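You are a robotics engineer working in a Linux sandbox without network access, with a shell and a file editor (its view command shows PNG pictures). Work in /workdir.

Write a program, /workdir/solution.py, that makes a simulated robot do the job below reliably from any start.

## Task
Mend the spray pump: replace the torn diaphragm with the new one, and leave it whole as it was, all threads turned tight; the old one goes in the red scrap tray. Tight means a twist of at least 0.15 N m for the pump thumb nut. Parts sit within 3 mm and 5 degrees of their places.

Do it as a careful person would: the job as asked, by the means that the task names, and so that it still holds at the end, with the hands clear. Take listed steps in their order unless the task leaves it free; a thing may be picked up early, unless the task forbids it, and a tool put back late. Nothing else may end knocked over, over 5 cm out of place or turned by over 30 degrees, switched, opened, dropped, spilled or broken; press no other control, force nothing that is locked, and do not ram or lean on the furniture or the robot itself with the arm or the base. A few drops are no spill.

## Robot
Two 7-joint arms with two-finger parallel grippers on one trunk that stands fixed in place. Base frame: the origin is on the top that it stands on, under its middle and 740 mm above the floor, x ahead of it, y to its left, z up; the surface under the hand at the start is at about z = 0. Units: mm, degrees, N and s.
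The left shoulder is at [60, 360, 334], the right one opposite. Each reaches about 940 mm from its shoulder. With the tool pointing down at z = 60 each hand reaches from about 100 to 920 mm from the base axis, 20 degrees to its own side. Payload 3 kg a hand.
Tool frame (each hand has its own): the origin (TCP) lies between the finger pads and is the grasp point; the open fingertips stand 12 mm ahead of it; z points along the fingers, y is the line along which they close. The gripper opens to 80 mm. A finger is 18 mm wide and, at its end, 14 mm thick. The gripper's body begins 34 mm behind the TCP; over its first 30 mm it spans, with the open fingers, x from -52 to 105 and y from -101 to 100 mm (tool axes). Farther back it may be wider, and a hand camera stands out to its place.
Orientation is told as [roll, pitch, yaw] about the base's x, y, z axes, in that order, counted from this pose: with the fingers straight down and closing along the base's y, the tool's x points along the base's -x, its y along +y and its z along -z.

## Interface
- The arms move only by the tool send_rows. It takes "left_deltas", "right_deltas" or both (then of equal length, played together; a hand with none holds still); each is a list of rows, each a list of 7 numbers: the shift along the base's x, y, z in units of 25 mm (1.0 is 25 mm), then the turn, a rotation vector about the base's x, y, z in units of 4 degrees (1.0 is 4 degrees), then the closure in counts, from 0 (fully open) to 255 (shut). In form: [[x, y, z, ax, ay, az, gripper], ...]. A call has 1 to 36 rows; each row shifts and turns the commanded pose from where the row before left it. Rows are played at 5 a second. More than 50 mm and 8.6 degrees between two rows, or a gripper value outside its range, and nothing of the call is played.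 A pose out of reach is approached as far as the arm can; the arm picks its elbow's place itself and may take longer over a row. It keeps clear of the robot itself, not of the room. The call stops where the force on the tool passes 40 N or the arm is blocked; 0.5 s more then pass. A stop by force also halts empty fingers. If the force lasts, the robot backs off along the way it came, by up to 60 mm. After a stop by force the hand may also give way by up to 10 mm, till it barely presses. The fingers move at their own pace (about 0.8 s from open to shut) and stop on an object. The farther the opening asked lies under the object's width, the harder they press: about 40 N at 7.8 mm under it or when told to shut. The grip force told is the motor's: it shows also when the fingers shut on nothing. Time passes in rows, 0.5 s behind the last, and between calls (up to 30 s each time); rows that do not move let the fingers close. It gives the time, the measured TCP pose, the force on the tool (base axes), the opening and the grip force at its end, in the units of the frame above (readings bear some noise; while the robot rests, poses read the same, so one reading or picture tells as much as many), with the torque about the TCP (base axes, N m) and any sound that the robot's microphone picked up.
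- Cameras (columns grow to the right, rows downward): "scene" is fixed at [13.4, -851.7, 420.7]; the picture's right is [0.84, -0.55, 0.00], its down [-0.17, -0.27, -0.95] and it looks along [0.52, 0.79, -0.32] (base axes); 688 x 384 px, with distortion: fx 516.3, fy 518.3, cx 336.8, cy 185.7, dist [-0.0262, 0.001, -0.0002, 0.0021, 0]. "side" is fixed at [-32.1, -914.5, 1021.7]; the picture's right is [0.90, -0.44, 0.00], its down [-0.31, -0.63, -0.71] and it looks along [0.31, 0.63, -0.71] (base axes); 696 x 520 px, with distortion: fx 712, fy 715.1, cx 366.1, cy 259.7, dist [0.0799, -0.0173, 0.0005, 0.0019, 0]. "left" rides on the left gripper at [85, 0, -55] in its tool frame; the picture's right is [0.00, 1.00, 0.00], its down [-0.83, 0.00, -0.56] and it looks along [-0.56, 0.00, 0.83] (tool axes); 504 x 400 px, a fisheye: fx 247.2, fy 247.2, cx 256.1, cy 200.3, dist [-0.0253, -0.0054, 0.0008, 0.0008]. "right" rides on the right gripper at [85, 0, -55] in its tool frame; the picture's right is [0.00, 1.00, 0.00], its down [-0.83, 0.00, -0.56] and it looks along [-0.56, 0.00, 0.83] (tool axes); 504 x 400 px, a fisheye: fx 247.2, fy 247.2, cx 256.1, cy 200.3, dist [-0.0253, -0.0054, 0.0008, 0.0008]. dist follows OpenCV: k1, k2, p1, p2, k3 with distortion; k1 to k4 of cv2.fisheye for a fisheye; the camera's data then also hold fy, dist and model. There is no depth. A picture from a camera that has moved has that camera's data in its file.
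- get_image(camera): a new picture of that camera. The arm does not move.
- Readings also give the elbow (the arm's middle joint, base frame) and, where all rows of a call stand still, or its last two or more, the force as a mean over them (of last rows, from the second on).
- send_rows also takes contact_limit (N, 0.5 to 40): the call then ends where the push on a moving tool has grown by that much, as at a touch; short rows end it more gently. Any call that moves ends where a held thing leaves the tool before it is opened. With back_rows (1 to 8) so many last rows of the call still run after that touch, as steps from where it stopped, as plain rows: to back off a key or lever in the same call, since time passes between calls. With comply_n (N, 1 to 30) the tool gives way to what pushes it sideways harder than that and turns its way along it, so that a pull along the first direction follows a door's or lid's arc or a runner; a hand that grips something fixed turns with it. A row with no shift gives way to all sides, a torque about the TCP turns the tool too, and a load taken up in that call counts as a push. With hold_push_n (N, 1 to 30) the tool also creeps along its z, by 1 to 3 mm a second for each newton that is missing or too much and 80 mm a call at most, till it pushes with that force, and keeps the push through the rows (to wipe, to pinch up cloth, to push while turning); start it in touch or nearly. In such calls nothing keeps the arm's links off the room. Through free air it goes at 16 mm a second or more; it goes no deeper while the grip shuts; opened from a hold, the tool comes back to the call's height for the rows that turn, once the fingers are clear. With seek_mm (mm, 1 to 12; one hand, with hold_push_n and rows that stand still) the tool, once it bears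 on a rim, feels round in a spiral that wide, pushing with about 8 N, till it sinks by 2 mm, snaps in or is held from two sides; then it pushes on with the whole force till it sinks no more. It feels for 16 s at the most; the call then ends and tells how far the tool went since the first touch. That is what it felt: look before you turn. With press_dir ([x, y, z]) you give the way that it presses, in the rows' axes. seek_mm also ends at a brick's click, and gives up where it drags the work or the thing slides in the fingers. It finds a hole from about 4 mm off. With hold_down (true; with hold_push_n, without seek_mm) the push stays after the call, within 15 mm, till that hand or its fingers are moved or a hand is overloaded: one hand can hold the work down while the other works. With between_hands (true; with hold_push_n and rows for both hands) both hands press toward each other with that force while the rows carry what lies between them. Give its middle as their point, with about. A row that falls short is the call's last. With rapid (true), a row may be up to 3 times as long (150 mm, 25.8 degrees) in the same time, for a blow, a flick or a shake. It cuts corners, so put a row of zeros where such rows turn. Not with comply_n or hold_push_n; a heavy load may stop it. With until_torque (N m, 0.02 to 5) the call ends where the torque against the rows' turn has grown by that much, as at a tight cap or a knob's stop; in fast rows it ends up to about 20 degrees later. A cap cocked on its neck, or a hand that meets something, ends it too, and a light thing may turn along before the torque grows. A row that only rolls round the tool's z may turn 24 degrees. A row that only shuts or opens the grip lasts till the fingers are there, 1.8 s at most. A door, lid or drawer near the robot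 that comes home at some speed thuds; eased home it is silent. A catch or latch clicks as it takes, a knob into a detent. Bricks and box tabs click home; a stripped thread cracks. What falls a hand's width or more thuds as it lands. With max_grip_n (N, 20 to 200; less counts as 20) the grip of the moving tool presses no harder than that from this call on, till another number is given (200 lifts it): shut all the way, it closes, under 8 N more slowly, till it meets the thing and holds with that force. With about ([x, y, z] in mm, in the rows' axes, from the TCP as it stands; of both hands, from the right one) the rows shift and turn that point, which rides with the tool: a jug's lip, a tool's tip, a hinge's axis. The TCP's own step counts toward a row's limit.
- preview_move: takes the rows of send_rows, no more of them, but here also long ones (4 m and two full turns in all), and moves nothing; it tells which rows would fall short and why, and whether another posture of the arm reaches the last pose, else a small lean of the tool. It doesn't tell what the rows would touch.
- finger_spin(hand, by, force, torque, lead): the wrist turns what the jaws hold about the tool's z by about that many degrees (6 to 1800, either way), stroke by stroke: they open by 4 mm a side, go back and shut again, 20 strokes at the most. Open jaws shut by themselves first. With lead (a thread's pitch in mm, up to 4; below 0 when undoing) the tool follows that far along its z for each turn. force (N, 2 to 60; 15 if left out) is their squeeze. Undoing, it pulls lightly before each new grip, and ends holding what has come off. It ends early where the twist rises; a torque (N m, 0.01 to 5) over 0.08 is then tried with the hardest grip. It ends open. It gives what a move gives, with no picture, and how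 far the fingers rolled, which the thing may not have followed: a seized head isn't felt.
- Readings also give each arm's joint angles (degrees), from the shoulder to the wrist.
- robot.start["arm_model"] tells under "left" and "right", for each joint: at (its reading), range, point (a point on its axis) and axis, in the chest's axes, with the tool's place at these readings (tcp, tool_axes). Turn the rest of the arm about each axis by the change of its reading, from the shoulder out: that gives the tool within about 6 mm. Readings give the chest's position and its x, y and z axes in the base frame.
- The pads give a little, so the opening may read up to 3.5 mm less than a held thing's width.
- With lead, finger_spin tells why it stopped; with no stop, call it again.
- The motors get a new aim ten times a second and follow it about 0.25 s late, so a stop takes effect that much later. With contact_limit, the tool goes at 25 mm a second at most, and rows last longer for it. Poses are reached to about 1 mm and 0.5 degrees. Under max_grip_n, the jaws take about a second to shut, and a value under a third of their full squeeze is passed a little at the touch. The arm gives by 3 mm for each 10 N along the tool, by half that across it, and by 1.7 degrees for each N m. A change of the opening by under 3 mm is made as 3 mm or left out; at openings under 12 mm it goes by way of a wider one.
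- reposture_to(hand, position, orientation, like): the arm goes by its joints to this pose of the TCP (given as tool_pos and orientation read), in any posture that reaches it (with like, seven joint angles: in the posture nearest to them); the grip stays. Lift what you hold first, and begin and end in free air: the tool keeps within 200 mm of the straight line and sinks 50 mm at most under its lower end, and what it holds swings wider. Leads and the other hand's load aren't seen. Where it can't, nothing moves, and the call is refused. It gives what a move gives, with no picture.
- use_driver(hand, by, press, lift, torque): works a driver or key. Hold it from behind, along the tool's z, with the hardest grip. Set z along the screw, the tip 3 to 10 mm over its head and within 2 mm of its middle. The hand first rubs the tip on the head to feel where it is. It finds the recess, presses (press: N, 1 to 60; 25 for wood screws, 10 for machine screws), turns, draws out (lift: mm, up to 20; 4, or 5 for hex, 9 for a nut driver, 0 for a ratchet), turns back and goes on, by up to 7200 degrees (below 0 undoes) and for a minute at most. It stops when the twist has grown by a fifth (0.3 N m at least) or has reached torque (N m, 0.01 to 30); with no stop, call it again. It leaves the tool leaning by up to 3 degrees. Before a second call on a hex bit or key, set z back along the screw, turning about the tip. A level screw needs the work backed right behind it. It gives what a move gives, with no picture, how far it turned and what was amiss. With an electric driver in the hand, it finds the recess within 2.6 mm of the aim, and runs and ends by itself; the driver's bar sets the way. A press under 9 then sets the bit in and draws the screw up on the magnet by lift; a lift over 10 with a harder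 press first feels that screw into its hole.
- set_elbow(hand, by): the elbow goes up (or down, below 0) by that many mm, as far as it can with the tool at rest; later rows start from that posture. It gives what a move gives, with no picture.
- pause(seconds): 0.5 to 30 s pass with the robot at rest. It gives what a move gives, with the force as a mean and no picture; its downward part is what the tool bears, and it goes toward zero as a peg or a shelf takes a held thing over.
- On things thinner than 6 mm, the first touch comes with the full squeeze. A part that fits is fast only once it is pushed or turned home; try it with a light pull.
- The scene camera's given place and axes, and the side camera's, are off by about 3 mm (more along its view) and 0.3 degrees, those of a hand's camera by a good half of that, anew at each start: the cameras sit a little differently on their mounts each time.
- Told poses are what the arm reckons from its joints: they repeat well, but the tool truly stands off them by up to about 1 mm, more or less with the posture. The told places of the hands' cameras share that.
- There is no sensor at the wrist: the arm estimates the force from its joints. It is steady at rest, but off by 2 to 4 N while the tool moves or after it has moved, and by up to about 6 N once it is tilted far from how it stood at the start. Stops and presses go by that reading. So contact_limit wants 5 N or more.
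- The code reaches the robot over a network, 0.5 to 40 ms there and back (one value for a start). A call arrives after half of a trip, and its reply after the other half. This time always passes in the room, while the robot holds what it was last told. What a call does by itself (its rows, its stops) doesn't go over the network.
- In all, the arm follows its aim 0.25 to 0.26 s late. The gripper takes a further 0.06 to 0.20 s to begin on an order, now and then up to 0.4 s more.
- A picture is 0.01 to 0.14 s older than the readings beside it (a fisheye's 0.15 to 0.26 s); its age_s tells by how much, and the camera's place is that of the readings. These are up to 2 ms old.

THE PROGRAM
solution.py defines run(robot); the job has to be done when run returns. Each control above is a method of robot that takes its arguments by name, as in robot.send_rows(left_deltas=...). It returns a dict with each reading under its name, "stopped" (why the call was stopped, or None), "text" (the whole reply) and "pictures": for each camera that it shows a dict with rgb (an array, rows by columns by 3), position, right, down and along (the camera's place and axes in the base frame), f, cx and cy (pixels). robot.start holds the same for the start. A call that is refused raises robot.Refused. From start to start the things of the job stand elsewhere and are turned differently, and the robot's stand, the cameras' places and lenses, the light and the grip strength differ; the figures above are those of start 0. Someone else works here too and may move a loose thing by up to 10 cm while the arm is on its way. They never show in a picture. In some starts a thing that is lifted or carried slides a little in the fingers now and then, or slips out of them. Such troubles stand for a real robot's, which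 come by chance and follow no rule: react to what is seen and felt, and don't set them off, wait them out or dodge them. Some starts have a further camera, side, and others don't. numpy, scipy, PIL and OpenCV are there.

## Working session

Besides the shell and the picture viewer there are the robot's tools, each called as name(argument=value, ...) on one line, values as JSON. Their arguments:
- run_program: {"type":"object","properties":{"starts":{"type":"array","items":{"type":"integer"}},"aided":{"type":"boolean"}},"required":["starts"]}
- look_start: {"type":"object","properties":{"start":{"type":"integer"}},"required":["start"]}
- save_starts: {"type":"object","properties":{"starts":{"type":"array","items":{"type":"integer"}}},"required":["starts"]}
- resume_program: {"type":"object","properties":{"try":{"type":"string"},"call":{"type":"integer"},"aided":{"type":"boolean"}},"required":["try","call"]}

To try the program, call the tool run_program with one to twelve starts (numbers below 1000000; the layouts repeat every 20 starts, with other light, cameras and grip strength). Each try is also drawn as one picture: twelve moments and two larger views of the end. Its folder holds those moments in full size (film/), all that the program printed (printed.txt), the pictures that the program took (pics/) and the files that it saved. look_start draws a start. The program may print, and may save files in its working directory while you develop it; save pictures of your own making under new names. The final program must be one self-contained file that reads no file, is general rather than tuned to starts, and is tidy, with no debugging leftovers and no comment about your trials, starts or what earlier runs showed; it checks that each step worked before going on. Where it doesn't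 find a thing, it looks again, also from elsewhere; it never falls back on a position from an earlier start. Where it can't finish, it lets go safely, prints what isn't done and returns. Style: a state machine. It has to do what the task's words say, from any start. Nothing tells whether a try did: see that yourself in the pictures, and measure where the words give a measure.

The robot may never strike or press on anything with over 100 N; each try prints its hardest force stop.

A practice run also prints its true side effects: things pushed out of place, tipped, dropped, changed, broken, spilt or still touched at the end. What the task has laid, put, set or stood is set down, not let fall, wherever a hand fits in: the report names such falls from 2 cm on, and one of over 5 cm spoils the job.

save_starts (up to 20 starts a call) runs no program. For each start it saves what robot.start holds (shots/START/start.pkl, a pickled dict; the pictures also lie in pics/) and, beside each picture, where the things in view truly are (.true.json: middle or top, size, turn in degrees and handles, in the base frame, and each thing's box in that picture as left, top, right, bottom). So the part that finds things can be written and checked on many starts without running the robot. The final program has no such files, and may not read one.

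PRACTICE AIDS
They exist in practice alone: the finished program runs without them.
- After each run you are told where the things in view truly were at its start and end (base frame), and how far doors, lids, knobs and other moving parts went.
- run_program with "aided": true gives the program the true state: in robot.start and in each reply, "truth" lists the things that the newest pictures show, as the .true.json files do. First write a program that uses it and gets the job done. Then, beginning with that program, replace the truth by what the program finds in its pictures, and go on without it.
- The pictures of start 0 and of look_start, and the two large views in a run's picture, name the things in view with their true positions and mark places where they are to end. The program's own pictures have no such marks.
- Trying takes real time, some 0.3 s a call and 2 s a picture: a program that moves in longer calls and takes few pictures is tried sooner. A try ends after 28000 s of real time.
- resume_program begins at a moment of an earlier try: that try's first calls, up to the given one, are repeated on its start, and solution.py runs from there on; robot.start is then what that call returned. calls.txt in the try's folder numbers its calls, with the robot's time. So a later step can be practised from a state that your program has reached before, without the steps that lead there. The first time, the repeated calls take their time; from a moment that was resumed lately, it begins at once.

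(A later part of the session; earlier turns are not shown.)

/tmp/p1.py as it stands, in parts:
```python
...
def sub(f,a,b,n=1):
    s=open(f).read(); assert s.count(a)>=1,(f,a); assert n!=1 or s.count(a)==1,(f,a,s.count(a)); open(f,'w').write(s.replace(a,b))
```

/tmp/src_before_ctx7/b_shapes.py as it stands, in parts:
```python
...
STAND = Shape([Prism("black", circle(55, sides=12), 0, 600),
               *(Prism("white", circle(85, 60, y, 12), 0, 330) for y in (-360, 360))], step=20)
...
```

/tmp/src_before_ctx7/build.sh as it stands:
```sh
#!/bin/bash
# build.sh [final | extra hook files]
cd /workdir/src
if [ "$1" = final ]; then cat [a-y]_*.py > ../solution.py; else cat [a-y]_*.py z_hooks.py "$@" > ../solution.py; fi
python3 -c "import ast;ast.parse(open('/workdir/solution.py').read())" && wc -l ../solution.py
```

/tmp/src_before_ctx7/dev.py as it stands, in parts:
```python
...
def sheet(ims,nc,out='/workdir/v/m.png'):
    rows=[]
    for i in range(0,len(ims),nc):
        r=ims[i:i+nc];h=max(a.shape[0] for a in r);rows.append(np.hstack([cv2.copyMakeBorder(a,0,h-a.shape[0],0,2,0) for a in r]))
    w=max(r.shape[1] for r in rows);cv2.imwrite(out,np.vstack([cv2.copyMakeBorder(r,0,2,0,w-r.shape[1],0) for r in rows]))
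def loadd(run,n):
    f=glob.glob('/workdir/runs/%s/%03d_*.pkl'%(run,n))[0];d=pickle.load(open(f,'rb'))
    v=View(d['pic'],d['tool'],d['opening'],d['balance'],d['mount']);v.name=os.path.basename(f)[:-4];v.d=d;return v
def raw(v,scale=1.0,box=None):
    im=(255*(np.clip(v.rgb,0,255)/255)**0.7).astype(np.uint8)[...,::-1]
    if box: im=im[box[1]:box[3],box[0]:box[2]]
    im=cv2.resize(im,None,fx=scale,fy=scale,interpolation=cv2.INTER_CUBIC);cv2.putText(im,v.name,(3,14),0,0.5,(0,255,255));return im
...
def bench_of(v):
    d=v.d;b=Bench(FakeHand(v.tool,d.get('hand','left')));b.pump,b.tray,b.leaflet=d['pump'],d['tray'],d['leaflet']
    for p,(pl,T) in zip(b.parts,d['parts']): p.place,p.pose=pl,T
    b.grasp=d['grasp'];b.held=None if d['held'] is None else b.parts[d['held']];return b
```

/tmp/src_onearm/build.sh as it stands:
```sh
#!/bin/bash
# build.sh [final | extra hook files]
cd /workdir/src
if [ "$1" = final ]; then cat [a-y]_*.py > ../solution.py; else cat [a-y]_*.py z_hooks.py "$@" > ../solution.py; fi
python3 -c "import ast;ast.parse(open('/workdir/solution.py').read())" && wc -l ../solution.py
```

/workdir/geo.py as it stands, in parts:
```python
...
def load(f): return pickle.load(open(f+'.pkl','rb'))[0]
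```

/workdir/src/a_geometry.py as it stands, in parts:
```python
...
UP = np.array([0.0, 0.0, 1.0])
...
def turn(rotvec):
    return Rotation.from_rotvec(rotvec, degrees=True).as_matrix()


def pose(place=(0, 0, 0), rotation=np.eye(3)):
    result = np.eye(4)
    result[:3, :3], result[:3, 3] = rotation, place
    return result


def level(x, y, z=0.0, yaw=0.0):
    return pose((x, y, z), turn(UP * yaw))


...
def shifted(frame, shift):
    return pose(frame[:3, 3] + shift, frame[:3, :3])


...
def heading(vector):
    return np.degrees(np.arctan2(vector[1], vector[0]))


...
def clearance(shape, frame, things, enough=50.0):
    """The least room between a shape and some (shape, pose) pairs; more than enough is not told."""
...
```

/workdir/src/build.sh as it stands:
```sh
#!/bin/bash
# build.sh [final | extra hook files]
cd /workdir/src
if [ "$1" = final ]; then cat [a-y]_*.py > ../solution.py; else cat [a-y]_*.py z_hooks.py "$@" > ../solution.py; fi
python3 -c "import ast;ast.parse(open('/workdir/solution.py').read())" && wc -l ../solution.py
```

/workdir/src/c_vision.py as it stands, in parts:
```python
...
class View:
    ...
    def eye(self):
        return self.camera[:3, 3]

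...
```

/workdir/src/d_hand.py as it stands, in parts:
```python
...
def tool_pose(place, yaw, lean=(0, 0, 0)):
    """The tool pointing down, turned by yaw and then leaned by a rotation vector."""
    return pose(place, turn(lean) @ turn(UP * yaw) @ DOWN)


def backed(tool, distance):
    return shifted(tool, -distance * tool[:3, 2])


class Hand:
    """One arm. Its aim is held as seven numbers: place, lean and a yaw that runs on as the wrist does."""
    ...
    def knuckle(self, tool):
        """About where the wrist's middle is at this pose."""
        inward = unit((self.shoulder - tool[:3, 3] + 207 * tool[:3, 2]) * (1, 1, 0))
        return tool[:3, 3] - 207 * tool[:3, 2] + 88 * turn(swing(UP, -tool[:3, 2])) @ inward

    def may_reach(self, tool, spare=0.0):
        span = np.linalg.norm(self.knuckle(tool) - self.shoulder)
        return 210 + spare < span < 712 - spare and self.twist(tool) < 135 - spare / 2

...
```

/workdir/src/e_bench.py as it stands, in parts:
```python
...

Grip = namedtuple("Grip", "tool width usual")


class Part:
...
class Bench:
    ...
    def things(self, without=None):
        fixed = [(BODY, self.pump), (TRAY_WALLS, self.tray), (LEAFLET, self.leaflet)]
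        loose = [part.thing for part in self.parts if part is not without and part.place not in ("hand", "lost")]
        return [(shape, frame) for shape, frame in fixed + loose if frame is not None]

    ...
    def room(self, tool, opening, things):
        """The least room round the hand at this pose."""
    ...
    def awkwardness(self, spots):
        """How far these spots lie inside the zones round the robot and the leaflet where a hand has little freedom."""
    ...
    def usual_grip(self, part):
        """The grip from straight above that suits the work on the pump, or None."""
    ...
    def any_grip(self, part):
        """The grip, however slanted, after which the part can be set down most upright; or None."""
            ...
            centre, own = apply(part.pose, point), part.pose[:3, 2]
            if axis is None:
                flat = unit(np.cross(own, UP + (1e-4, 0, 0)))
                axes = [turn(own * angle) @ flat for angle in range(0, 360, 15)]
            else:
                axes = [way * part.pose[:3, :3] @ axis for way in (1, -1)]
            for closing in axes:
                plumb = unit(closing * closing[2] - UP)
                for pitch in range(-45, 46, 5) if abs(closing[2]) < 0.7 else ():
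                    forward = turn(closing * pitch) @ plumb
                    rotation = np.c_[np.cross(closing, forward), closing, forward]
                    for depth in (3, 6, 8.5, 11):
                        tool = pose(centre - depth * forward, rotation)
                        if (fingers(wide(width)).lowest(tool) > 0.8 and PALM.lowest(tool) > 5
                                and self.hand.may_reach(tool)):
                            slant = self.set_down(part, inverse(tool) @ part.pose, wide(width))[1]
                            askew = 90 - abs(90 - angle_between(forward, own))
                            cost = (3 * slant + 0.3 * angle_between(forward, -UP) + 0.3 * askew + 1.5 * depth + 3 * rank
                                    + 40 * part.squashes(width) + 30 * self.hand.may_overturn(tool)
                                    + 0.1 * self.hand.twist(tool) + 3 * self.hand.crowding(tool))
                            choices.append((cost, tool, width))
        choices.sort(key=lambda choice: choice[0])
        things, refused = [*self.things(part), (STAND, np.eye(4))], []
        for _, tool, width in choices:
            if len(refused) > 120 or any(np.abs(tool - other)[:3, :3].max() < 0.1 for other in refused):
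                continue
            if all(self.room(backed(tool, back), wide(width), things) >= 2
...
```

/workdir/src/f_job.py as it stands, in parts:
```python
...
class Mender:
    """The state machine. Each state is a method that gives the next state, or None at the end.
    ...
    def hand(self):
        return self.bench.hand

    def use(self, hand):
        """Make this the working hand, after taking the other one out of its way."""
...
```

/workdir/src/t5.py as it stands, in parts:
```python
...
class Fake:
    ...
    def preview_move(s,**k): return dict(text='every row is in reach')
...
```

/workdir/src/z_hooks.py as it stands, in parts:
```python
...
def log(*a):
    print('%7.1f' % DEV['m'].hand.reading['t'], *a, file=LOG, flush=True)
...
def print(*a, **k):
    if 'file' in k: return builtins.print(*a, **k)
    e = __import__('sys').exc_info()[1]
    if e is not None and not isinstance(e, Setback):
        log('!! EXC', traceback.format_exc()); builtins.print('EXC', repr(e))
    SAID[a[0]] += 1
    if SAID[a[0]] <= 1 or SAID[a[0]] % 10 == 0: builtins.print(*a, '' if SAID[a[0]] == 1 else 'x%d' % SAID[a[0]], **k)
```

run_program(starts=[48,43,52,53,68,58,54,41,42,45], aided=true)

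```text
start 48: the program ran to its end; ended at 2382 s after 1659 calls; force stops 0; side effects: none; picture: runs/036_start48/film.png
truly, at the start (base frame, mm): new diaphragm middle [246.0, -440.0, 7.0], turned -169.0 degrees; valve plate middle [330.0, -200.0, 51.0], turned -90.0 degrees; pump head middle [337.0, -200.0, 67.0], turned -90.0 degrees; pump thumb nut middle [330.0, -162.0, 76.0], turned -90.0 degrees; pump thumb nut middle [330.0, -238.0, 76.0], turned -90.0 degrees; torn diaphragm middle [330.0, -200.0, 48.0], turned -90.0 degrees; red scrap tray top [350.0, 180.0, 4.0], turned -90.0 degrees; pump leaflet middle [545.0, -218.0, 133.0], turned -98.0 degrees
truly, at the end (base frame, mm): new diaphragm middle [176.0, -465.0, 7.0], turned -170.0 degrees; valve plate middle [585.0, 144.0, 6.0], turned -90.0 degrees; pump head middle [481.0, 160.0, 10.0], turned -90.0 degrees; pump thumb nut middle [285.0, -80.0, 14.0], turned 61.0 degrees; pump thumb nut middle [225.0, -171.0, 14.0], turned 90.0 degrees; torn diaphragm middle [350.0, 180.0, 11.0], turned -90.0 degrees; red scrap tray top [350.0, 180.0, 4.0], turned -90.0 degrees; pump leaflet middle [545.0, -218.0, 133.0], turned -98.0 degrees
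fit, new diaphragm: there was no way to take hold of it 
set_aside, new diaphragm: there was no way to take hold of it 
fit, new diaphragm: there was no way to take hold of it x10
set_aside, new diaphragm: there was no way to take hold of it x10
fit, new diaphragm: there was no way to take hold of it x20
set_aside, new diaphragm: there was no way to take hold of it x20
Not done: the inlet thumb nut is not on the pump; the outlet thumb nut is not on the pump; the pump head is not on the pump; the valve plate is not on the pump; the new diaphragm is not on the pump; the inlet thumb nut is not tight; the outlet thumb nut is not tight.

start 43: the program ran to its end; ended at 819 s after 573 calls; force stops 0; side effects: none; picture: runs/036_start43/film.png
truly, at the start (base frame, mm): new diaphragm middle [250.0, -388.0, 7.0], turned 64.0 degrees; valve plate middle [230.0, -150.0, 51.0], turned -90.0 degrees; pump head middle [237.0, -150.0, 67.0], turned -90.0 degrees; pump thumb nut middle [230.0, -112.0, 76.0], turned -90.0 degrees; pump thumb nut middle [230.0, -188.0, 76.0], turned -90.0 degrees; torn diaphragm middle [230.0, -150.0, 48.0], turned -90.0 degrees; red scrap tray top [250.0, 230.0, 4.0], turned -90.0 degrees; pump leaflet middle [477.0, -38.0, 133.0], turned -95.0 degrees
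truly, at the end (base frame, mm): new diaphragm middle [230.0, -150.0, 48.0], turned 90.0 degrees; valve plate middle [230.0, -150.0, 51.0], turned -90.0 degrees; pump head middle [237.0, -150.0, 67.0], turned -90.0 degrees; pump thumb nut middle [230.0, -112.0, 76.0], turned 131.0 degrees; pump thumb nut middle [230.0, -188.0, 76.0], turned -130.0 degrees; torn diaphragm middle [264.0, 211.0, 11.0], turned -87.0 degrees; red scrap tray top [251.0, 229.0, 4.0], turned -90.0 degrees; pump leaflet middle [477.0, -38.0, 133.0], turned -95.0 degrees
The pump is mended and the torn diaphragm lies in the tray.

start 52: the program ran to its end; ended at 816 s after 573 calls; force stops 0; side effects: none; picture: runs/036_start52/film.png
truly, at the start (base frame, mm): new diaphragm middle [205.0, -279.0, 7.0], turned -120.0 degrees; valve plate middle [230.0, -100.0, 51.0], turned -90.0 degrees; pump head middle [237.0, -100.0, 67.0], turned -90.0 degrees; pump thumb nut middle [230.0, -62.0, 76.0], turned -90.0 degrees; pump thumb nut middle [230.0, -138.0, 76.0], turned -90.0 degrees; torn diaphragm middle [230.0, -100.0, 48.0], turned -90.0 degrees; red scrap tray top [250.0, 280.0, 4.0], turned -90.0 degrees; pump leaflet middle [550.0, -34.0, 133.0], turned -99.0 degrees
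truly, at the end (base frame, mm): new diaphragm middle [230.0, -101.0, 48.0], turned -90.0 degrees; valve plate middle [230.0, -101.0, 51.0], turned -90.0 degrees; pump head middle [236.0, -101.0, 67.0], turned -90.0 degrees; pump thumb nut middle [230.0, -62.0, 76.0], turned 89.0 degrees; pump thumb nut middle [230.0, -138.0, 76.0], turned 21.0 degrees; torn diaphragm middle [263.0, 279.0, 11.0], turned -89.0 degrees; red scrap tray top [251.0, 279.0, 4.0], turned -90.0 degrees; pump leaflet middle [550.0, -34.0, 133.0], turned -99.0 degrees
The pump is mended and the torn diaphragm lies in the tray.

start 53: the program ran to its end; ended at 829 s after 552 calls; force stops 0; side effects: none; picture: runs/036_start53/film.png
truly, at the start (base frame, mm): new diaphragm middle [165.0, -236.0, 7.0], turned -114.0 degrees; valve plate middle [280.0, -150.0, 51.0], turned -90.0 degrees; pump head middle [287.0, -150.0, 67.0], turned -90.0 degrees; pump thumb nut middle [280.0, -112.0, 76.0], turned -90.0 degrees; pump thumb nut middle [280.0, -188.0, 76.0], turned -90.0 degrees; torn diaphragm middle [280.0, -150.0, 48.0], turned -90.0 degrees; red scrap tray top [300.0, 230.0, 4.0], turned -90.0 degrees; pump leaflet middle [579.0, -274.0, 133.0], turned -71.0 degrees
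truly, at the end (base frame, mm): new diaphragm middle [280.0, -150.0, 48.0], turned -90.0 degrees; valve plate middle [280.0, -151.0, 51.0], turned -90.0 degrees; pump head middle [286.0, -151.0, 67.0], turned -90.0 degrees; pump thumb nut middle [280.0, -112.0, 76.0], turned 78.0 degrees; pump thumb nut middle [280.0, -188.0, 76.0], turned 95.0 degrees; torn diaphragm middle [315.0, 212.0, 11.0], turned -90.0 degrees; red scrap tray top [300.0, 230.0, 4.0], turned -90.0 degrees; pump leaflet middle [579.0, -274.0, 133.0], turned -71.0 degrees
The pump is mended and the torn diaphragm lies in the tray.

start 68: the program ran to its end; ended at 1526 s after 1046 calls; force stops 0; side effects: none; picture: runs/036_start68/film.png
truly, at the start (base frame, mm): new diaphragm middle [246.0, -440.0, 7.0], turned -169.0 degrees; valve plate middle [330.0, -200.0, 51.0], turned -90.0 degrees; pump head middle [337.0, -200.0, 67.0], turned -90.0 degrees; pump thumb nut middle [330.0, -162.0, 76.0], turned -90.0 degrees; pump thumb nut middle [330.0, -238.0, 76.0], turned -90.0 degrees; torn diaphragm middle [330.0, -200.0, 48.0], turned -90.0 degrees; red scrap tray top [350.0, 180.0, 4.0], turned -90.0 degrees; pump leaflet middle [545.0, -218.0, 133.0], turned -98.0 degrees; scrap tray middle [350.0, 180.0, 11.0], turned -90.0 degrees
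truly, at the end (base frame, mm): new diaphragm middle [246.0, -440.0, 7.0], turned -169.0 degrees; valve plate middle [387.0, -241.0, 27.0], turned -90.0 degrees; pump head middle [480.0, 160.0, 10.0], turned -90.0 degrees; pump thumb nut middle [285.0, -80.0, 14.0], turned 34.0 degrees; pump thumb nut middle [225.0, -170.0, 14.0], turned 91.0 degrees; torn diaphragm middle [330.0, -200.0, 49.0], turned -90.0 degrees; red scrap tray top [350.0, 180.0, 4.0], turned -90.0 degrees; pump leaflet middle [545.0, -218.0, 133.0], turned -98.0 degrees
set_aside, valve plate: it slipped out of the fingers 
set_aside, valve plate: there was no way to take hold of it 
set_aside, valve plate: there was no way to take hold of it x10
set_aside, valve plate: there was no way to take hold of it x20
set_aside, valve plate: there was no way to take hold of it x30
Not done: the torn diaphragm is not in the tray; the inlet thumb nut is not on the pump; the outlet thumb nut is not on the pump; the pump head is not on the pump; the valve plate is not on the pump; the new diaphragm is not on the pump; the inlet thumb nut is not tight; the outlet thumb nut is not tight.

start 58: the program ran to its end; ended at 823 s after 532 calls; force stops 0; side effects: none; picture: runs/036_start58/film.png
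truly, at the start (base frame, mm): new diaphragm middle [294.0, -244.0, 7.0], turned -70.0 degrees; valve plate middle [230.0, -100.0, 51.0], turned -90.0 degrees; pump head middle [237.0, -100.0, 67.0], turned -90.0 degrees; pump thumb nut middle [230.0, -62.0, 76.0], turned -90.0 degrees; pump thumb nut middle [230.0, -138.0, 76.0], turned -90.0 degrees; torn diaphragm middle [230.0, -100.0, 48.0], turned -90.0 degrees; red scrap tray top [250.0, 280.0, 4.0], turned -90.0 degrees; pump leaflet middle [560.0, -155.0, 133.0], turned -75.0 degrees
truly, at the end (base frame, mm): new diaphragm middle [230.0, -100.0, 48.0], turned -90.0 degrees; valve plate middle [230.0, -101.0, 51.0], turned -90.0 degrees; pump head middle [236.0, -100.0, 67.0], turned -90.0 degrees; pump thumb nut middle [230.0, -62.0, 76.0], turned 74.0 degrees; pump thumb nut middle [230.0, -138.0, 76.0], turned 37.0 degrees; torn diaphragm middle [264.0, 279.0, 11.0], turned -89.0 degrees; red scrap tray top [251.0, 278.0, 4.0], turned -90.0 degrees; pump leaflet middle [560.0, -155.0, 133.0], turned -75.0 degrees
The pump is mended and the torn diaphragm lies in the tray.

start 54: the program ran to its end; ended at 785 s after 530 calls; force stops 0; side effects: none; picture: runs/036_start54/film.png
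truly, at the start (base frame, mm): new diaphragm middle [273.0, -246.0, 7.0], turned -92.0 degrees; valve plate middle [230.0, -100.0, 51.0], turned -90.0 degrees; pump head middle [237.0, -100.0, 67.0], turned -90.0 degrees; pump thumb nut middle [230.0, -62.0, 76.0], turned -90.0 degrees; pump thumb nut middle [230.0, -138.0, 76.0], turned -90.0 degrees; torn diaphragm middle [230.0, -100.0, 48.0], turned -90.0 degrees; red scrap tray top [250.0, 280.0, 4.0], turned -90.0 degrees; pump leaflet middle [481.0, 0.0, 133.0], turned -101.0 degrees
truly, at the end (base frame, mm): new diaphragm middle [230.0, -100.0, 48.0], turned -90.0 degrees; valve plate middle [230.0, -101.0, 51.0], turned -90.0 degrees; pump head middle [236.0, -100.0, 67.0], turned -90.0 degrees; pump thumb nut middle [230.0, -62.0, 76.0], turned 77.0 degrees; pump thumb nut middle [230.0, -138.0, 76.0], turned 69.0 degrees; torn diaphragm middle [263.0, 280.0, 11.0], turned -90.0 degrees; red scrap tray top [251.0, 279.0, 4.0], turned -90.0 degrees; pump leaflet middle [481.0, 0.0, 133.0], turned -101.0 degrees
The pump is mended and the torn diaphragm lies in the tray.

start 41: the program ran to its end; ended at 794 s after 530 calls; force stops 0; side effects: none; picture: runs/036_start41/film.png
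truly, at the start (base frame, mm): new diaphragm middle [283.0, -249.0, 7.0], turned -80.0 degrees; valve plate middle [330.0, -100.0, 51.0], turned -90.0 degrees; pump head middle [336.0, -100.0, 67.0], turned -90.0 degrees; pump thumb nut middle [330.0, -62.0, 76.0], turned -90.0 degrees; pump thumb nut middle [330.0, -138.0, 76.0], turned -90.0 degrees; torn diaphragm middle [330.0, -100.0, 48.0], turned -90.0 degrees; red scrap tray top [350.0, 280.0, 4.0], turned -90.0 degrees; pump leaflet middle [615.0, -119.0, 133.0], turned -103.0 degrees; scrap tray middle [350.0, 280.0, 11.0], turned -90.0 degrees
truly, at the end (base frame, mm): new diaphragm middle [330.0, -100.0, 48.0], turned -90.0 degrees; valve plate middle [330.0, -100.0, 51.0], turned -90.0 degrees; pump head middle [336.0, -100.0, 67.0], turned -90.0 degrees; pump thumb nut middle [330.0, -62.0, 76.0], turned 85.0 degrees; pump thumb nut middle [330.0, -138.0, 76.0], turned 81.0 degrees; torn diaphragm middle [350.0, 280.0, 11.0], turned -90.0 degrees; red scrap tray top [350.0, 280.0, 4.0], turned -90.0 degrees; pump leaflet middle [615.0, -119.0, 133.0], turned -103.0 degrees
The pump is mended and the torn diaphragm lies in the tray.

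start 42: the program ran to its end; ended at 750 s after 508 calls; force stops 0; side effects: none; picture: runs/036_start42/film.png
truly, at the start (base frame, mm): new diaphragm middle [213.0, -217.0, 7.0], turned 85.0 degrees; valve plate middle [330.0, 0.0, 51.0], turned -90.0 degrees; pump head middle [337.0, 0.0, 67.0], turned -90.0 degrees; pump thumb nut middle [330.0, 38.0, 76.0], turned -90.0 degrees; pump thumb nut middle [330.0, -38.0, 76.0], turned -90.0 degrees; torn diaphragm middle [330.0, 0.0, 48.0], turned -90.0 degrees; red scrap tray top [350.0, 380.0, 4.0], turned -90.0 degrees; pump leaflet middle [697.0, 55.0, 133.0], turned -86.0 degrees; scrap tray middle [350.0, 380.0, 11.0], turned -90.0 degrees
truly, at the end (base frame, mm): new diaphragm middle [330.0, 0.0, 48.0], turned 90.0 degrees; valve plate middle [330.0, -1.0, 51.0], turned -90.0 degrees; pump head middle [337.0, -1.0, 67.0], turned -90.0 degrees; pump thumb nut middle [330.0, 38.0, 76.0], turned 64.0 degrees; pump thumb nut middle [330.0, -38.0, 76.0], turned 24.0 degrees; torn diaphragm middle [365.0, 380.0, 11.0], turned -90.0 degrees; red scrap tray top [350.0, 380.0, 4.0], turned -90.0 degrees; pump leaflet middle [697.0, 55.0, 133.0], turned -86.0 degrees
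The pump is mended and the torn diaphragm lies in the tray.

start 45: the program ran to its end; ended at 877 s after 625 calls; force stops 0; side effects: none; picture: runs/036_start45/film.png
truly, at the start (base frame, mm): new diaphragm middle [264.0, -322.0, 7.0], turned -71.0 degrees; valve plate middle [330.0, -100.0, 51.0], turned -90.0 degrees; pump head middle [337.0, -100.0, 67.0], turned -90.0 degrees; pump thumb nut middle [330.0, -62.0, 76.0], turned -90.0 degrees; pump thumb nut middle [330.0, -138.0, 76.0], turned -90.0 degrees; torn diaphragm middle [330.0, -100.0, 48.0], turned -90.0 degrees; red scrap tray top [350.0, 280.0, 4.0], turned -90.0 degrees; pump leaflet middle [609.0, -45.0, 133.0], turned -92.0 degrees; scrap tray middle [350.0, 280.0, 11.0], turned -90.0 degrees
truly, at the end (base frame, mm): new diaphragm middle [330.0, -100.0, 48.0], turned -90.0 degrees; valve plate middle [330.0, -100.0, 51.0], turned -90.0 degrees; pump head middle [337.0, -101.0, 67.0], turned -90.0 degrees; pump thumb nut middle [330.0, -62.0, 76.0], turned 98.0 degrees; pump thumb nut middle [330.0, -138.0, 76.0], turned 125.0 degrees; torn diaphragm middle [350.0, 280.0, 11.0], turned -90.0 degrees; red scrap tray top [350.0, 280.0, 4.0], turned -90.0 degrees; pump leaflet middle [609.0, -45.0, 133.0], turned -92.0 degrees
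set_aside, pump head: it slipped out of the fingers 
screw_on, outlet thumb nut: it slipped out of the fingers 
The pump is mended and the torn diaphragm lies in the tray.
```

```bash
cd /workdir/runs; sed -n '/== fit new/,$p' 036_start48/log.txt | cut -c1-200 | head -50; echo; sed -n '/== set_aside valve/,$p' 036_start68/log.txt | cut -c1-200 | head -50
```

```text
  336.5 == fit new diaphragm table 
  336.5   any_grip None
  336.5 !! SETBACK there was no way to take hold of it
  336.5 == regroup new diaphragm table 
  353.0 == calibrate_other   !! RIGHT
  366.8 == find new diaphragm lost !! RIGHT
  380.1   #36 see_seated new diaphragm False ag 0.15 lost [ 0.1  0.5  0.6 -0.2 -1.1 -0.7]
  380.1   #36 see_level new diaphragm True ag 0.96 table [ 247.1 -440.2    0.3] yaw -168.7 tilt 0.2
  380.1   #36 see_anyhow new diaphragm True ag 0.96 table [ 247.1 -440.2    0.3] yaw -168.7 tilt 0.2
  380.1 == set_aside new diaphragm table !! RIGHT
  380.1   any_grip None
  380.1   !! shove (array([ 233.6, -490.4,   19. ,    6.5,   24.1,   -0. ,  -15. ]), array([ 263.1, -380.3,   19. ]))
  393.4   touch 9 False [ 234.  -490.1   19.1] short 0.5 F [-0.2, 1.7, 1.2]
  399.8   touch 10 False [ 263.1 -379.9   19. ] short 0.4 F [-0.5, 0.8, 1.4]
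  402.1   touch 20 False [ 261.2 -387.9   59.6] short 0.6 F [-0.1, 0.8, 1.1]
  402.1 !! SETBACK there was no way to take hold of it
  402.1 == regroup new diaphragm table !! RIGHT
  406.7   !! unwind [-142.5, 34.5, 120.1, 172.6, -32.2, 59.1, 29.3]
  411.7   !! stop out of reach [ 261.6 -387.6  165.5] ["the arm would meet the robot's body"] [-140.6, 61.7, 113.9, 173.6, -48.7, 76.8, 87.5]
  429.4 == find new diaphragm lost 
  442.2   #39 see_seated new diaphragm False ag 0.09 lost [ 0.8 -0.1  2.  -0.   1.2 -0.4]
  442.2   #39 see_level new diaphragm True ag 0.90 table [ 176.  -464.6    0.8] yaw 10.7 tilt 0.1
  442.2   #39 see_anyhow new diaphragm True ag 0.90 table [ 176.  -464.6    0.8] yaw 10.7 tilt 0.1
  453.1   #41 see_seated new diaphragm False ag 0.11 lost [-0.1 -0.8  0.5  0.1 -1.3  0.2]
  453.1   #41 see_level new diaphragm True ag 0.88 table [ 174.9 -465.2    0.2] yaw -169.2 tilt 0.1
  453.1   #41 see_anyhow new diaphragm True ag 0.88 table [ 174.9 -465.2    0.2] yaw -169.2 tilt 0.1
  453.1 == fit new diaphragm table 
  453.1   any_grip None
  453.1   !! shove None
  453.1 !! SETBACK there was no way to take hold of it
  453.1 == regroup new diaphragm table 
  469.8 == find new diaphragm lost !! RIGHT
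  483.4   #44 see_seated new diaphragm False ag 0.18 lost [-0.4 -0.3  1.9  0.2  1.2 -0.7]
  483.4   #44 see_level new diaphragm True ag 0.95 table [ 176.7 -466.1    0.7] yaw 10.6 tilt 0.1
  483.4   #44 see_anyhow new diaphragm True ag 0.95 table [ 176.7 -466.1    0.7] yaw 10.6 tilt 0.1
  483.4 == set_aside new diaphragm table !! RIGHT
  483.4   any_grip None
  483.4   !! shove (array([ 179.9, -512.6,   19. ,   12.5,   21.7,   -0. ,  -30. ]), array([ 241.9, -405.2,   19. ]))
  497.0   touch 9 False [ 179.9 -512.8   19.2] short 0.3 F [-1.5, 1.2, 3.7]
  504.0   touch 10 False [ 242.3 -405.7   19. ] short 0.7 F [-1.9, 0.6, 2.8]
  506.3   touch 20 False [ 237.5 -412.5   59.3] short 0.6 F [1.4, 0.2, 1.6]
  506.3 !! SETBACK there was no way to take hold of it
  506.3 == regroup new diaphragm table !! RIGHT
  512.1   !! stop out of reach [ 252.1 -357.5  168.5] ["the arm would meet the robot's body"] [-56.7, -66.0, 64.7, 173.7, 54.9, 88.6, -24.2]
  527.7 == find new diaphragm lost 
  540.6   #47 see_seated new diaphragm False ag 0.09 lost [-0.  -0.2 -1.1 -0.2  0.1 -0.5]
  540.6   #47 see_level new diaphragm True ag 0.96 table [ 175.8 -464.6    0.5] yaw 10.8 tilt 0.1
  540.6   #47 see_anyhow new diaphragm True ag 0.96 table [ 175.8 -464.6    0.5] yaw 10.8 tilt 0.1
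  563.0   #52 see_seated new diaphragm False ag 0.08 lost [ 0.4 -0.2  2.2 -0.  -3.   0.2]
  563.0   #52 see_level new diaphragm True ag 0.92 table [ 176.  -464.4    1.1] yaw -169.1 tilt 0.1

  260.3 == set_aside valve plate pump 
  266.4   #20 see_seated valve plate True ag 1.00 pump [-0.1 -0.1  0.2  0.  -0.4 -0. ]
  270.9   touch 9 False [ 330.2 -200.1   59.4] short 0.2 F [1.0, 1.0, 1.1]
  274.4   touch 18 False [ 330.3 -200.2   93. ] short 0.5 F [0.5, 1.1, -0.9]
  275.5   #21 grasp True ag 0.91 [ 0.3  0.  14.4] up [  0.4  -0.1 -57.3] yaw -0.1 op 53.0
  275.5   parking [585.  144.5  14.4   0.4   0.1  -0.  -90.2]
  277.6   !! stop stopped in row 6 (left hand): the held thing left the tool; the commanded pose is now the measured one [ 330.6 -199.8  187.1] [] [27.1, 28.4, 40.3, 109.9, -23.7, 50.1, -10.7]
  277.6 !! SETBACK it slipped out of the fingers
  277.6 == regroup valve plate lost 
  278.9 == find valve plate lost 
  291.1   #24 see_unmoved inlet thumb nut True ag 0.93 table [285.2 -80.4   0.4] yaw 151.2 tilt 0.0
  291.1   #24 see_unmoved outlet thumb nut True ag 0.93 table [ 225.1 -170.     0.6] yaw -154.8 tilt 0.0
  291.1   #24 see_seated valve plate False ag 0.30 lost [ 0.3 -0.5 -0.1  0.1  0.  -0.1]
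  291.1   #24 see_anyhow valve plate True ag 0.38 astray [ 386.4 -247.3   37.6] yaw 90.3 tilt 145.8
  310.2   #29 see_seated valve plate False ag 0.28 lost [-0.5  0.3  0.5  1.8  0.7 -0.1]
  310.2   #29 see_anyhow valve plate True ag 0.17 astray [ 387.  -244.    32.9] yaw -89.8 tilt 153.6
  310.2 == set_aside valve plate astray 
  310.2   any_grip None
  310.2 !! SETBACK there was no way to take hold of it
  310.2 == regroup valve plate astray 
  330.9 == calibrate_other   !! RIGHT
  344.4 == find valve plate lost !! RIGHT
  360.1   #37 see_seated valve plate False ag 0.29 lost [-0.9 -1.4 -6.6 -5.3 -0.4  0.2]
  360.1   #37 see_anyhow valve plate True ag 0.68 astray [ 386.7 -244.3   33.7] yaw -89.8 tilt 153.5
  360.1 == set_aside valve plate astray !! RIGHT
  360.1   any_grip None
  360.1   !! shove None
  360.1 !! SETBACK there was no way to take hold of it
  360.1 == regroup valve plate astray !! RIGHT
  380.2 == find valve plate lost 
  392.2   #40 see_seated valve plate False ag 0.30 lost [-0.3 -0.2  1.8 -0.9  0.8 -0.4]
  392.2   #40 see_anyhow valve plate True ag 0.69 astray [ 387.  -244.2   33.7] yaw 90.3 tilt 153.5
  392.2   !! unwind [-91.0, -41.3, 147.0, 93.2, 26.4, 53.6, -170.3]
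  404.6 == set_aside valve plate astray 
  404.6   any_grip None
  404.6   !! shove None
  404.6 !! SETBACK there was no way to take hold of it
  404.6 == regroup valve plate astray 
  419.7 == find valve plate lost !! RIGHT
  431.6   #43 see_seated valve plate False ag 0.25 lost [-0.4  0.4  1.6  1.   1.9 -1.5]
  431.6   #43 see_anyhow valve plate True ag 0.45 astray [ 386.5 -244.4   33.3] yaw -89.9 tilt 153.6
  431.6 == set_aside valve plate astray !! RIGHT
  431.6   any_grip None
  431.6   !! shove None
  431.6 !! SETBACK there was no way to take hold of it
  431.6 == regroup valve plate astray !! RIGHT
  450.8 == find valve plate lost 
  461.7   #46 see_seated valve plate False ag 0.28 lost [-1.1 -0.  -5.   1.3  2.7  0.6]
  461.7   #46 see_anyhow valve plate True ag 0.69 astray [ 386.9 -244.    33.6] yaw 90.2 tilt 153.4
  461.7 == set_aside valve plate astray 
```

View /workdir/runs/036_start68/film.png

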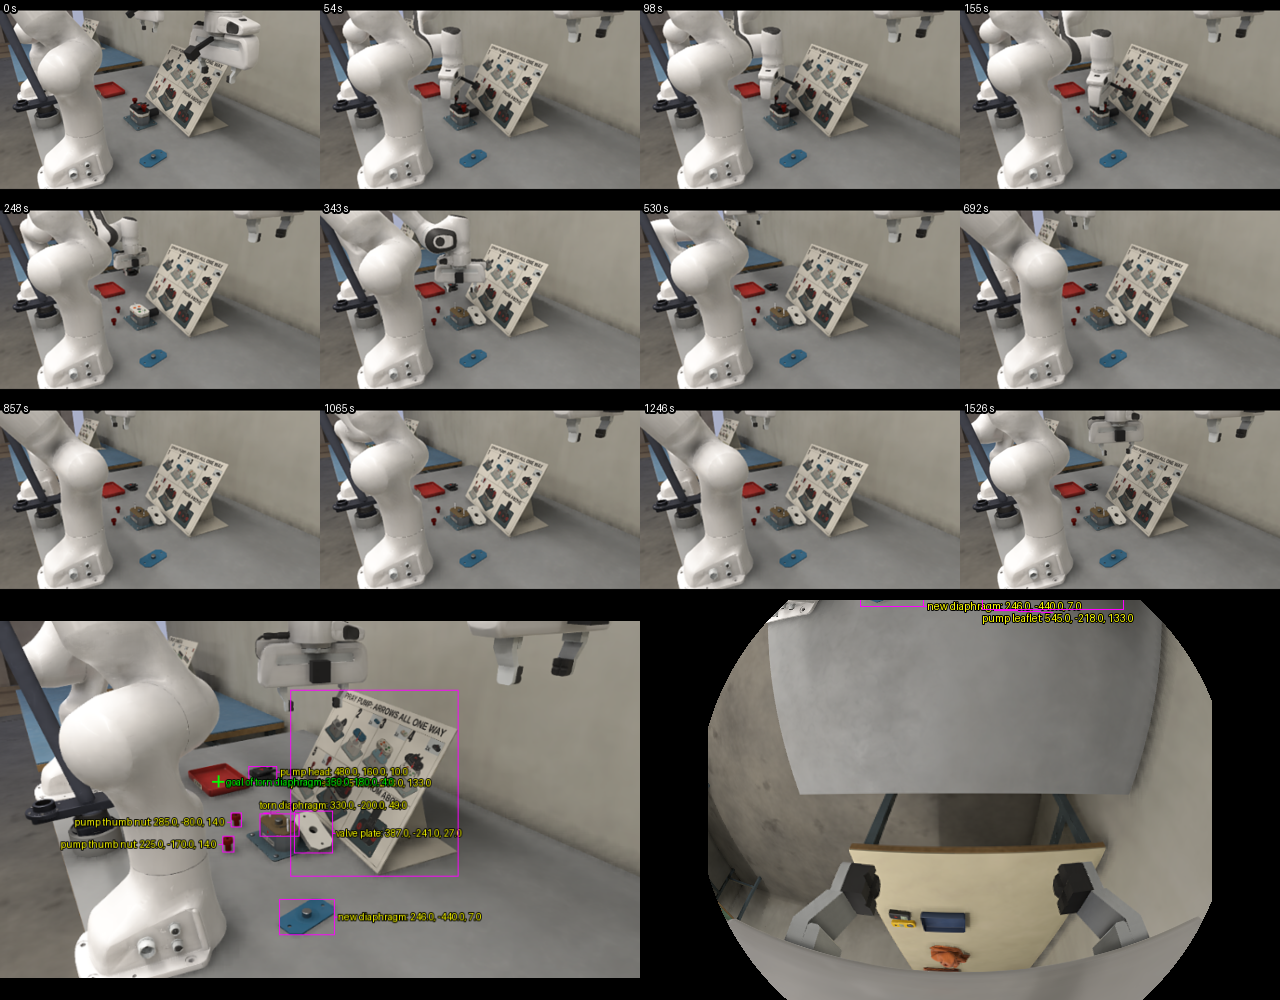

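```bash
cd /workdir/src; cat x_exp1.txt; cat dev.py; cd ../runs; grep -n " 33[56]\.\| 38[0]\." 036_start48/calls.txt | cut -c1-120 | sed -n '1,6p;$p'; ls 036_start48/*.pkl | sed -n 24,38p; for d in 02[12]_* 036_* 01[5-9]_* 020_*; do [ -f $d/log.txt ] && ! grep -q INJECT $d/log.txt && grep -H -B1 "slipped" $d/log.txt | grep -v SETBACK | grep -v "^--" | sed 's/stop stopped in row//; s/(left hand): the held thing left the tool; the commanded pose is now the measured one//' | cut -c1-120; done
```

```text
def run(robot):
    np.set_printoptions(precision=2, suppress=True, linewidth=200)
    hand = Hand(robot, 'left'); hand.closure=153
    def nuts():
        r=robot.get_image(camera='left')
        return [t['yaw'] for t in r['truth'] if 'nut' in t['name']][1]
    r=robot.send_rows(left_deltas=[[0,0,0,0,0,0,255]]*2,max_grip_n=200); r=robot.pause(seconds=1);print('grip',r['left_grip_force'],r['left_opening'],nuts())
    rows=[]
    for cyc in range(6):
        robot.send_rows(left_deltas=[[0,0,0,0,0,2,255]]*(7 if cyc==0 else 8))
        a=nuts();T=[]
        for k in range(16):
            r=robot.send_rows(left_deltas=[[0,0,0,0,0,-1,255]]); T.append(r['left_ft_torque'][2])
        rows.append(T);print(a,nuts(),np.array(T))
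    print('mean',np.mean(rows,0))
    for k in range(20):
        r=robot.send_rows(left_deltas=[[0,0,0,0,0,-1,255]]); print(r['left_ft_torque'][2],r['left_opening'],r['left_grip_force'],nuts(),r.get('sound'),end=' | ')
    print(list(r.keys()))
    hand.jaws(32)
import glob,pickle,os,sys
H=os.path.dirname(os.path.abspath(__file__))
for f in sorted(glob.glob(H+'/[a-y]_*.py')): exec(compile(open(f).read(),f,'exec'))
np.set_printoptions(precision=2,suppress=True,linewidth=200)
def loadv(f,balance=None,mount=None):
    p,pos,R,op,tr=pickle.load(open(f,'rb'));v=View(p,pose(pos,R),op,balance,mount);v.truth=tr;v.name=os.path.basename(f)[:-4];return v
def tags(run,t): return sorted(glob.glob('/workdir/runs/%s/*%s.pkl'%(run,t)))
def draw(v,items,scale=3,box=None,reach=4,blockers=()):
    im=(255*(np.clip(v.rgb,0,255)/255)**0.6).astype(np.uint8)[...,::-1]
    im=cv2.resize(im,None,fx=scale,fy=scale,interpolation=cv2.INTER_CUBIC);al=[]
    for sh,T in items:
        pts,n,px,k=edge_matches(sh,T,v,reach,[b for b in items if b[0] is not sh or b[1] is not T]+list(blockers))
        for a in px: cv2.circle(im,tuple(np.round((a+.5)*scale-.5).astype(int)),1,(255,0,255),-1)
        for a in v.project(apply(T,pts)): cv2.circle(im,tuple(np.round((a+.5)*scale-.5).astype(int)),1,(0,255,0),-1)
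        al.append(v.project(apply(T,sh.corners)))
    if box is None:
        al=np.vstack(al);box=[*np.maximum(al.min(0)-12,0),*(al.max(0)+12)]
    x0,y0,x1,y1=[int(b*scale) for b in box];im=im[y0:y1,x0:x1].copy()
    if im.size==0: im=np.zeros((20,20,3),np.uint8)
    cv2.putText(im,v.name,(3,14),0,0.5,(0,255,255));return im
def sheet(ims,nc,out='/workdir/v/m.png'):
    rows=[]
    for i in range(0,len(ims),nc):
        r=ims[i:i+nc];h=max(a.shape[0] for a in r);rows.append(np.hstack([cv2.copyMakeBorder(a,0,h-a.shape[0],0,2,0) for a in r]))
    w=max(r.shape[1] for r in rows);cv2.imwrite(out,np.vstack([cv2.copyMakeBorder(r,0,2,0,w-r.shape[1],0) for r in rows]))
def loadd(run,n):
    f=glob.glob('/workdir/runs/%s/%03d_*.pkl'%(run,n))[0];d=pickle.load(open(f,'rb'))
    v=View(d['pic'],d['tool'],d['opening'],d['balance'],d['mount']);v.name=os.path.basename(f)[:-4];v.d=d;return v
def raw(v,scale=1.0,box=None):
    im=(255*(np.clip(v.rgb,0,255)/255)**0.7).astype(np.uint8)[...,::-1]
    if box: im=im[box[1]:box[3],box[0]:box[2]]
    im=cv2.resize(im,None,fx=scale,fy=scale,interpolation=cv2.INTER_CUBIC);cv2.putText(im,v.name,(3,14),0,0.5,(0,255,255));return im
class FakeHand(Hand):
    def __init__(self,tool,name='left'):
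        self.name,self.side=name,1 if name=='left' else -1;self.shoulder=np.array([60.,360*self.side,334]);self.reading={name+'_opening':80.};self.closure=0;self.aim=self.numbers(tool)
    def reaches(self,tools): return True
def bench_of(v):
    d=v.d;b=Bench(FakeHand(v.tool,d.get('hand','left')));b.pump,b.tray,b.leaflet=d['pump'],d['tray'],d['leaflet']
    for p,(pl,T) in zip(b.parts,d['parts']): p.place,p.pose=pl,T
    b.grasp=d['grasp'];b.held=None if d['held'] is None else b.parts[d['held']];return b
244:244 335.5 s send_rows
245:245 336.5 s pause
246:246 336.5 s get_image
247:247 336.9 s preview_move
289:289 380.1 s pause
290:290 380.1 s get_image
290:290 380.1 s get_image
036_start48/024_discard.pkl
036_start48/025_discard.pkl
036_start48/026_discard.pkl
036_start48/027_discard.pkl
036_start48/028_discard.pkl
036_start48/029_calibrate_other.pkl
036_start48/030_calibrate_other.pkl
036_start48/031_calibrate_other.pkl
036_start48/032_calibrate_other.pkl
036_start48/033_calibrate_other.pkl
036_start48/034_find.pkl
036_start48/035_find.pkl
036_start48/036_find.pkl
036_start48/037_find.pkl
036_start48/038_find.pkl
022_start14/log.txt-  375.5   !!  5  [ 364.5 -326.    39.4]
022_start18/log.txt-  388.2   !!  6  [334.9  33.   95.8]
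022_start2/log.txt-  410.7   !!  4  [232.6  92.5  33.5]
036_start45/log.txt-  249.7   !!  5  [350.2 -37.4  96.6] [] [22.7, 18.3, 28.8, 138.3, -20.2, 26.8, -22.1]
036_start45/log.txt-  580.8   !!  3  [ 374.3 -220.2  101.1] [] [18.6, 51.7, 50.6, 98.7, -48.5, 54.1, -17.5]
036_start68/log.txt-  277.6   !!  6  [ 330.6 -199.8  187.1] [] [27.1, 28.4, 40.3, 109.9, -23.7, 50.1, -10.7]
015_start0/log.txt-  387.1   !!  5  [218.5  -7.1  36.1]
```

```bash
cd /workdir/src; cat > x_load.txt <<'EOF'
def restore(robot, f, **places):
    d = pickle.load(open('/workdir/runs/' + f, 'rb'))
    m = Mender(robot); b = m.bench
    b.pump, b.tray, b.leaflet = d['pump'], d['tray'], d['leaflet']
    for p, (pl, T) in zip(b.parts, d['parts']): p.place, p.pose = pl, T
    m.left.calibrated = True
    h = m.left if d['hand'] == 'left' else m.right
    h.mount, h.balance, h.calibrated = d['mount'], d['balance'], True
    b.hand = h
    for h in (m.left, m.right): h.closure = float(np.clip((80 - h.opening) / 80 * 255, 0, 255))
    return m
def verbose_reaches():
    def reaches(self, tools):
        points = [self.aim, *map(self.numbers, tools)]
        rows = [row for start, end in zip(points, points[1:]) for row in self.rows(start, end, 1 + int(np.linalg.norm((end - start)[3:]) / 60))]
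        t = self.robot.preview_move(**{self.name + "_deltas": rows})["text"]
        log('PV', points[-1], 'h %.0f' % points[2][2] if len(points) > 3 else '', len(rows), t[:400].replace('\n', ' '))
        return 'fall short' not in t
    Hand.reaches = reaches
EOF
cat > x_exp2.txt <<'EOF'
def run(robot):
    m = restore(robot, '036_start48/028_discard.pkl'); b = m.bench
    verbose_reaches()
    log(b.usual_grip(b.new)); log(b.any_grip(b.new))
    m.use(m.right)
    log(b.usual_grip(b.new)); log(b.any_grip(b.new))
    b.new.pose = level(176, -465, 0, -170)
    log(b.usual_grip(b.new)); log(b.any_grip(b.new))
EOF
./build.sh x_load.txt x_exp2.txt
```

```text
1927 ../solution.py
```

resume_program(try="036_start48", call=246)

```text
start 48: the program ran to its end; ended at 350 s after 7 calls; force stops 0; side effects: none; picture: runs/037_start48/film.png
truly, at the start (base frame, mm): new diaphragm middle [246.0, -440.0, 7.0], turned -169.0 degrees; valve plate middle [330.0, -200.0, 51.0], turned -90.0 degrees; pump head middle [337.0, -200.0, 67.0], turned -90.0 degrees; pump thumb nut middle [330.0, -162.0, 76.0], turned -90.0 degrees; pump thumb nut middle [330.0, -238.0, 76.0], turned -90.0 degrees; torn diaphragm middle [330.0, -200.0, 48.0], turned -90.0 degrees; red scrap tray top [350.0, 180.0, 4.0], turned -90.0 degrees; pump leaflet middle [545.0, -218.0, 133.0], turned -98.0 degrees
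truly, at the end (base frame, mm): new diaphragm middle [246.0, -440.0, 7.0], turned -169.0 degrees; valve plate middle [585.0, 144.0, 6.0], turned -90.0 degrees; pump head middle [481.0, 160.0, 10.0], turned -90.0 degrees; pump thumb nut middle [285.0, -80.0, 14.0], turned 61.0 degrees; pump thumb nut middle [225.0, -171.0, 14.0], turned 90.0 degrees; torn diaphragm middle [350.0, 180.0, 11.0], turned -90.0 degrees; red scrap tray top [350.0, 180.0, 4.0], turned -90.0 degrees; pump leaflet middle [545.0, -218.0, 133.0], turned -98.0 degrees; scrap tray middle [350.0, 180.0, 11.0], turned -90.0 degrees
```

```bash
cd /workdir/src; cut -c1-420 ../runs/037_start48/log.txt | head -40; cat > /tmp/q1.py <<'EOF'
import sys; sys.path.insert(0,'/workdir/src')
from dev import *
v=loadd('036_start48',28); b=bench_of(v); print(b.new.pose[:3,3], brief if 0 else heading(b.new.pose[:3,0]), b.new.place)
print(b.any_grip(b.new))
for P in (b.new.pose, level(246,-440,0,-169), level(246,-440,-0.5,-169)):
    b.new.pose=P
    t=tool_pose((247,-438,19),-120,(-13,7,0)); print(b.hand.may_reach(t), np.linalg.norm(b.hand.knuckle(t)-b.hand.shoulder), [ (b.room(backed(t,k),33,[*b.things(b.new),(STAND,np.eye(4))]), b.room(backed(t,k),33,[b.new.thing])) for k in (0,10,30,60)])
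EOF
python3 /tmp/q1.py
```

```text
  336.5 None
  336.5 PV [ 245.2 -437.8   19.1  -12.2    8.8    0.  -125.7] h 99 4 left hand would fall short: row 2 (row 2: the arm would meet the other arm; short by 35.0 mm and 2.0 degrees; another posture of the arm reaches the last pose)
  336.5 PV [ 244.5 -437.4   19.1  -14.     5.3    0.  -110.7] h 99 4 left hand would fall short: row 2, 3, 4 (row 2: the arm would meet the robot's body; short by 47.0 mm and 2.0 degrees; no clear posture reaches the last pose from here; it does with the tool turned by [-28.0, 10.0, 0.0] degrees about the base axes)
  336.5 PV [ 243.8 -437.3   19.1  -14.9    1.5    0.   -95.7] h 99 4 left hand would fall short: row 2, 3, 4 (row 2: the arm would meet the robot's body; short by 85.0 mm and 2.0 degrees; no clear posture reaches the last pose from here)
  336.5   any_grip None
  336.5 None
  349.9 None
  349.9   any_grip None
  349.9 None
  349.9 None
  349.9   any_grip None
  349.9 None
[ 243.54 -440.09   -0.01] 11.162669762745978 table
Grip(tool=array([[   0.56,    0.81,   -0.15,  245.2 ],
       [   0.78,   -0.58,   -0.21, -437.79],
       [  -0.26,   -0.  ,   -0.97,   19.11],
       [   0.  ,    0.  ,    0.  ,    1.  ]]), width=14.6, usual=False)
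True 706.6253556068672 [(np.float64(6.389596104999438), np.float64(1.3923290502995407)), (np.float64(14.756368488980002), np.float64(7.211455255746259)), (np.float64(17.887934996720418), 20.0), (np.float64(19.646893074718406), 20.0)]
True 706.6253556068672 [(np.float64(6.389596104999438), np.float64(1.3895961049994359)), (np.float64(14.756368488980002), np.float64(9.121718807723017)), (np.float64(17.887934996720418), 20.0), (np.float64(19.646893074718406), 20.0)]
True 706.6253556068672 [(np.float64(6.389596104999438), np.float64(1.8895961049994359)), (np.float64(14.756368488980002), np.float64(9.121718807723017)), (np.float64(17.887934996720418), 20.0), (np.float64(19.646893074718406), 20.0)]
```

```bash
cd /workdir/src; cat > /tmp/e4.py <<'EOF'
exec(open('/tmp/p1.py').read())
sub('e_bench.py', '''                for pitch in range(-45, 46, 5) if''', '''                for pitch in range(-50, 51, 5) if''')
sub('e_bench.py', '''                    for depth in (3, 6, 8.5, 11):
                        tool = pose(centre - depth * forward, rotation)
''', '''                    for aside, depth in PAD_SPOTS if abs(pitch) > 5 else PAD_SPOTS[:4]:
                        tool = pose(centre - rotation @ (-aside * np.sign(rotation[2, 0]), 0, depth), rotation)
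''')
sub('e_bench.py', '''+ 0.3 * askew + 1.5 * depth + 3 * rank
''', '''+ 0.3 * askew + 1.5 * (depth + aside) + 3 * rank
''')
sub('e_bench.py', '''Grip = namedtuple("Grip", "tool width usual")
''', '''Grip = namedtuple("Grip", "tool width usual")
PAD_SPOTS = [(0, 3), (0, 6), (0, 8.5), (0, 11), (4, 9), (6, 11)]  # where a pad may bear: toward its low corner, and ahead
''')
EOF
python3 /tmp/e4.py; ./build.sh x_load.txt x_exp2.txt; cat > /tmp/q2.py <<'EOF'
import sys,time; sys.path.insert(0,'/workdir/src')
from dev import *
v=loadd('036_start68',41); b=bench_of(v); p=b.valve; print(p.place, p.pose, b.leaflet[:3,3], heading(b.leaflet[:3,0]))
ims=[raw(loadd('036_start68',k),1.0) for k in (38,39,40)]
sheet(ims,3)
things=[*b.things(p),(STAND,np.eye(4))]
print('tight',clearance(p.shape,p.pose,things))
for a in range(0,360,30):
    way=turn(UP*a)[:,0]
    print(a,[round(clearance(p.shape,shifted(p.pose,way*l),things,35)) for l in range(10,121,10)], b.awkwardness(np.array([p.middle+way*l for l in (0,30,60,90,120)])[:,:2]).round())
EOF
ls ../runs/036_start68/0[34]*.pkl | tr '\n' ' ' | sed 's/..\/runs\/036_start68\///g'; python3 /tmp/q2.py
```

```text
1928 ../solution.py
030_calibrate_other.pkl 031_calibrate_other.pkl 032_calibrate_other.pkl 033_calibrate_other.pkl 034_calibrate_other.pkl 035_find.pkl 036_find.pkl 037_find.pkl 038_find.pkl 039_find.pkl 040_find.pkl 041_find.pkl 042_find.pkl 043_find.pkl 044_find.pkl 045_find.pkl 046_find.pkl 047_find.pkl 048_find.pkl 049_find.pkl lost [[  -0.      1.      0.    386.98]
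 [   0.9     0.      0.45 -244.18]
 [   0.45    0.     -0.9    33.67]
 [   0.      0.      0.      1.  ]] [ 541.37 -219.96   -0.2 ] -97.66824928972301
tight 1.5215229047738603
0 [2, 2, -3, -10, -16, -22, -27, -32, -37, -42, -48, -51] [118. 159. 201. 242. 259.]
30 [-1, -3, -5, -7, -9, -6, -19, -23, -27, -32, -35, -41] [118. 139. 161. 185. 202.]
60 [-2, -6, -10, -14, -15, -10, -13, -15, -11, -5, -11, -14] [118. 113. 113. 124. 134.]
90 [-3, -6, -5, -5, -5, -6, -6, -9, -6, -2, -2, -3] [118.  89.  86.  82.  79.]
120 [-2, -7, -12, -17, -18, -18, -18, -17, -12, -10, -9, -8] [118.  77.  60.  44.  28.]
150 [-6, -14, -18, -18, -14, -5, -4, -12, -17, -17, -16, -7] [118.  69.  61.  51.  44.]
180 [-7, -15, -16, -15, -7, -5, -13, -15, -15, -11, -1, 4] [118.  87.  78.  78.  91.]
210 [-6, -10, -10, -8, -6, -6, -6, -6, -4, -1, 6, 14] [118. 109. 120. 132. 146.]
240 [-2, -7, -6, -6, -4, -1, 5, 12, 18, 26, 31, 35] [118. 128. 156. 183. 209.]
270 [3, 3, 3, 9, 15, 16, 15, 13, 13, 11, 11, 9] [118. 148. 178. 210. 242.]
300 [5, 9, 8, 2, -3, -8, -11, -15, -20, -23, -25, -28] [118. 164. 210. 256. 303.]
330 [4, 6, -1, -8, -14, -20, -25, -29, -34, -38, -44, -49] [118. 168. 219. 270. 300.]
```

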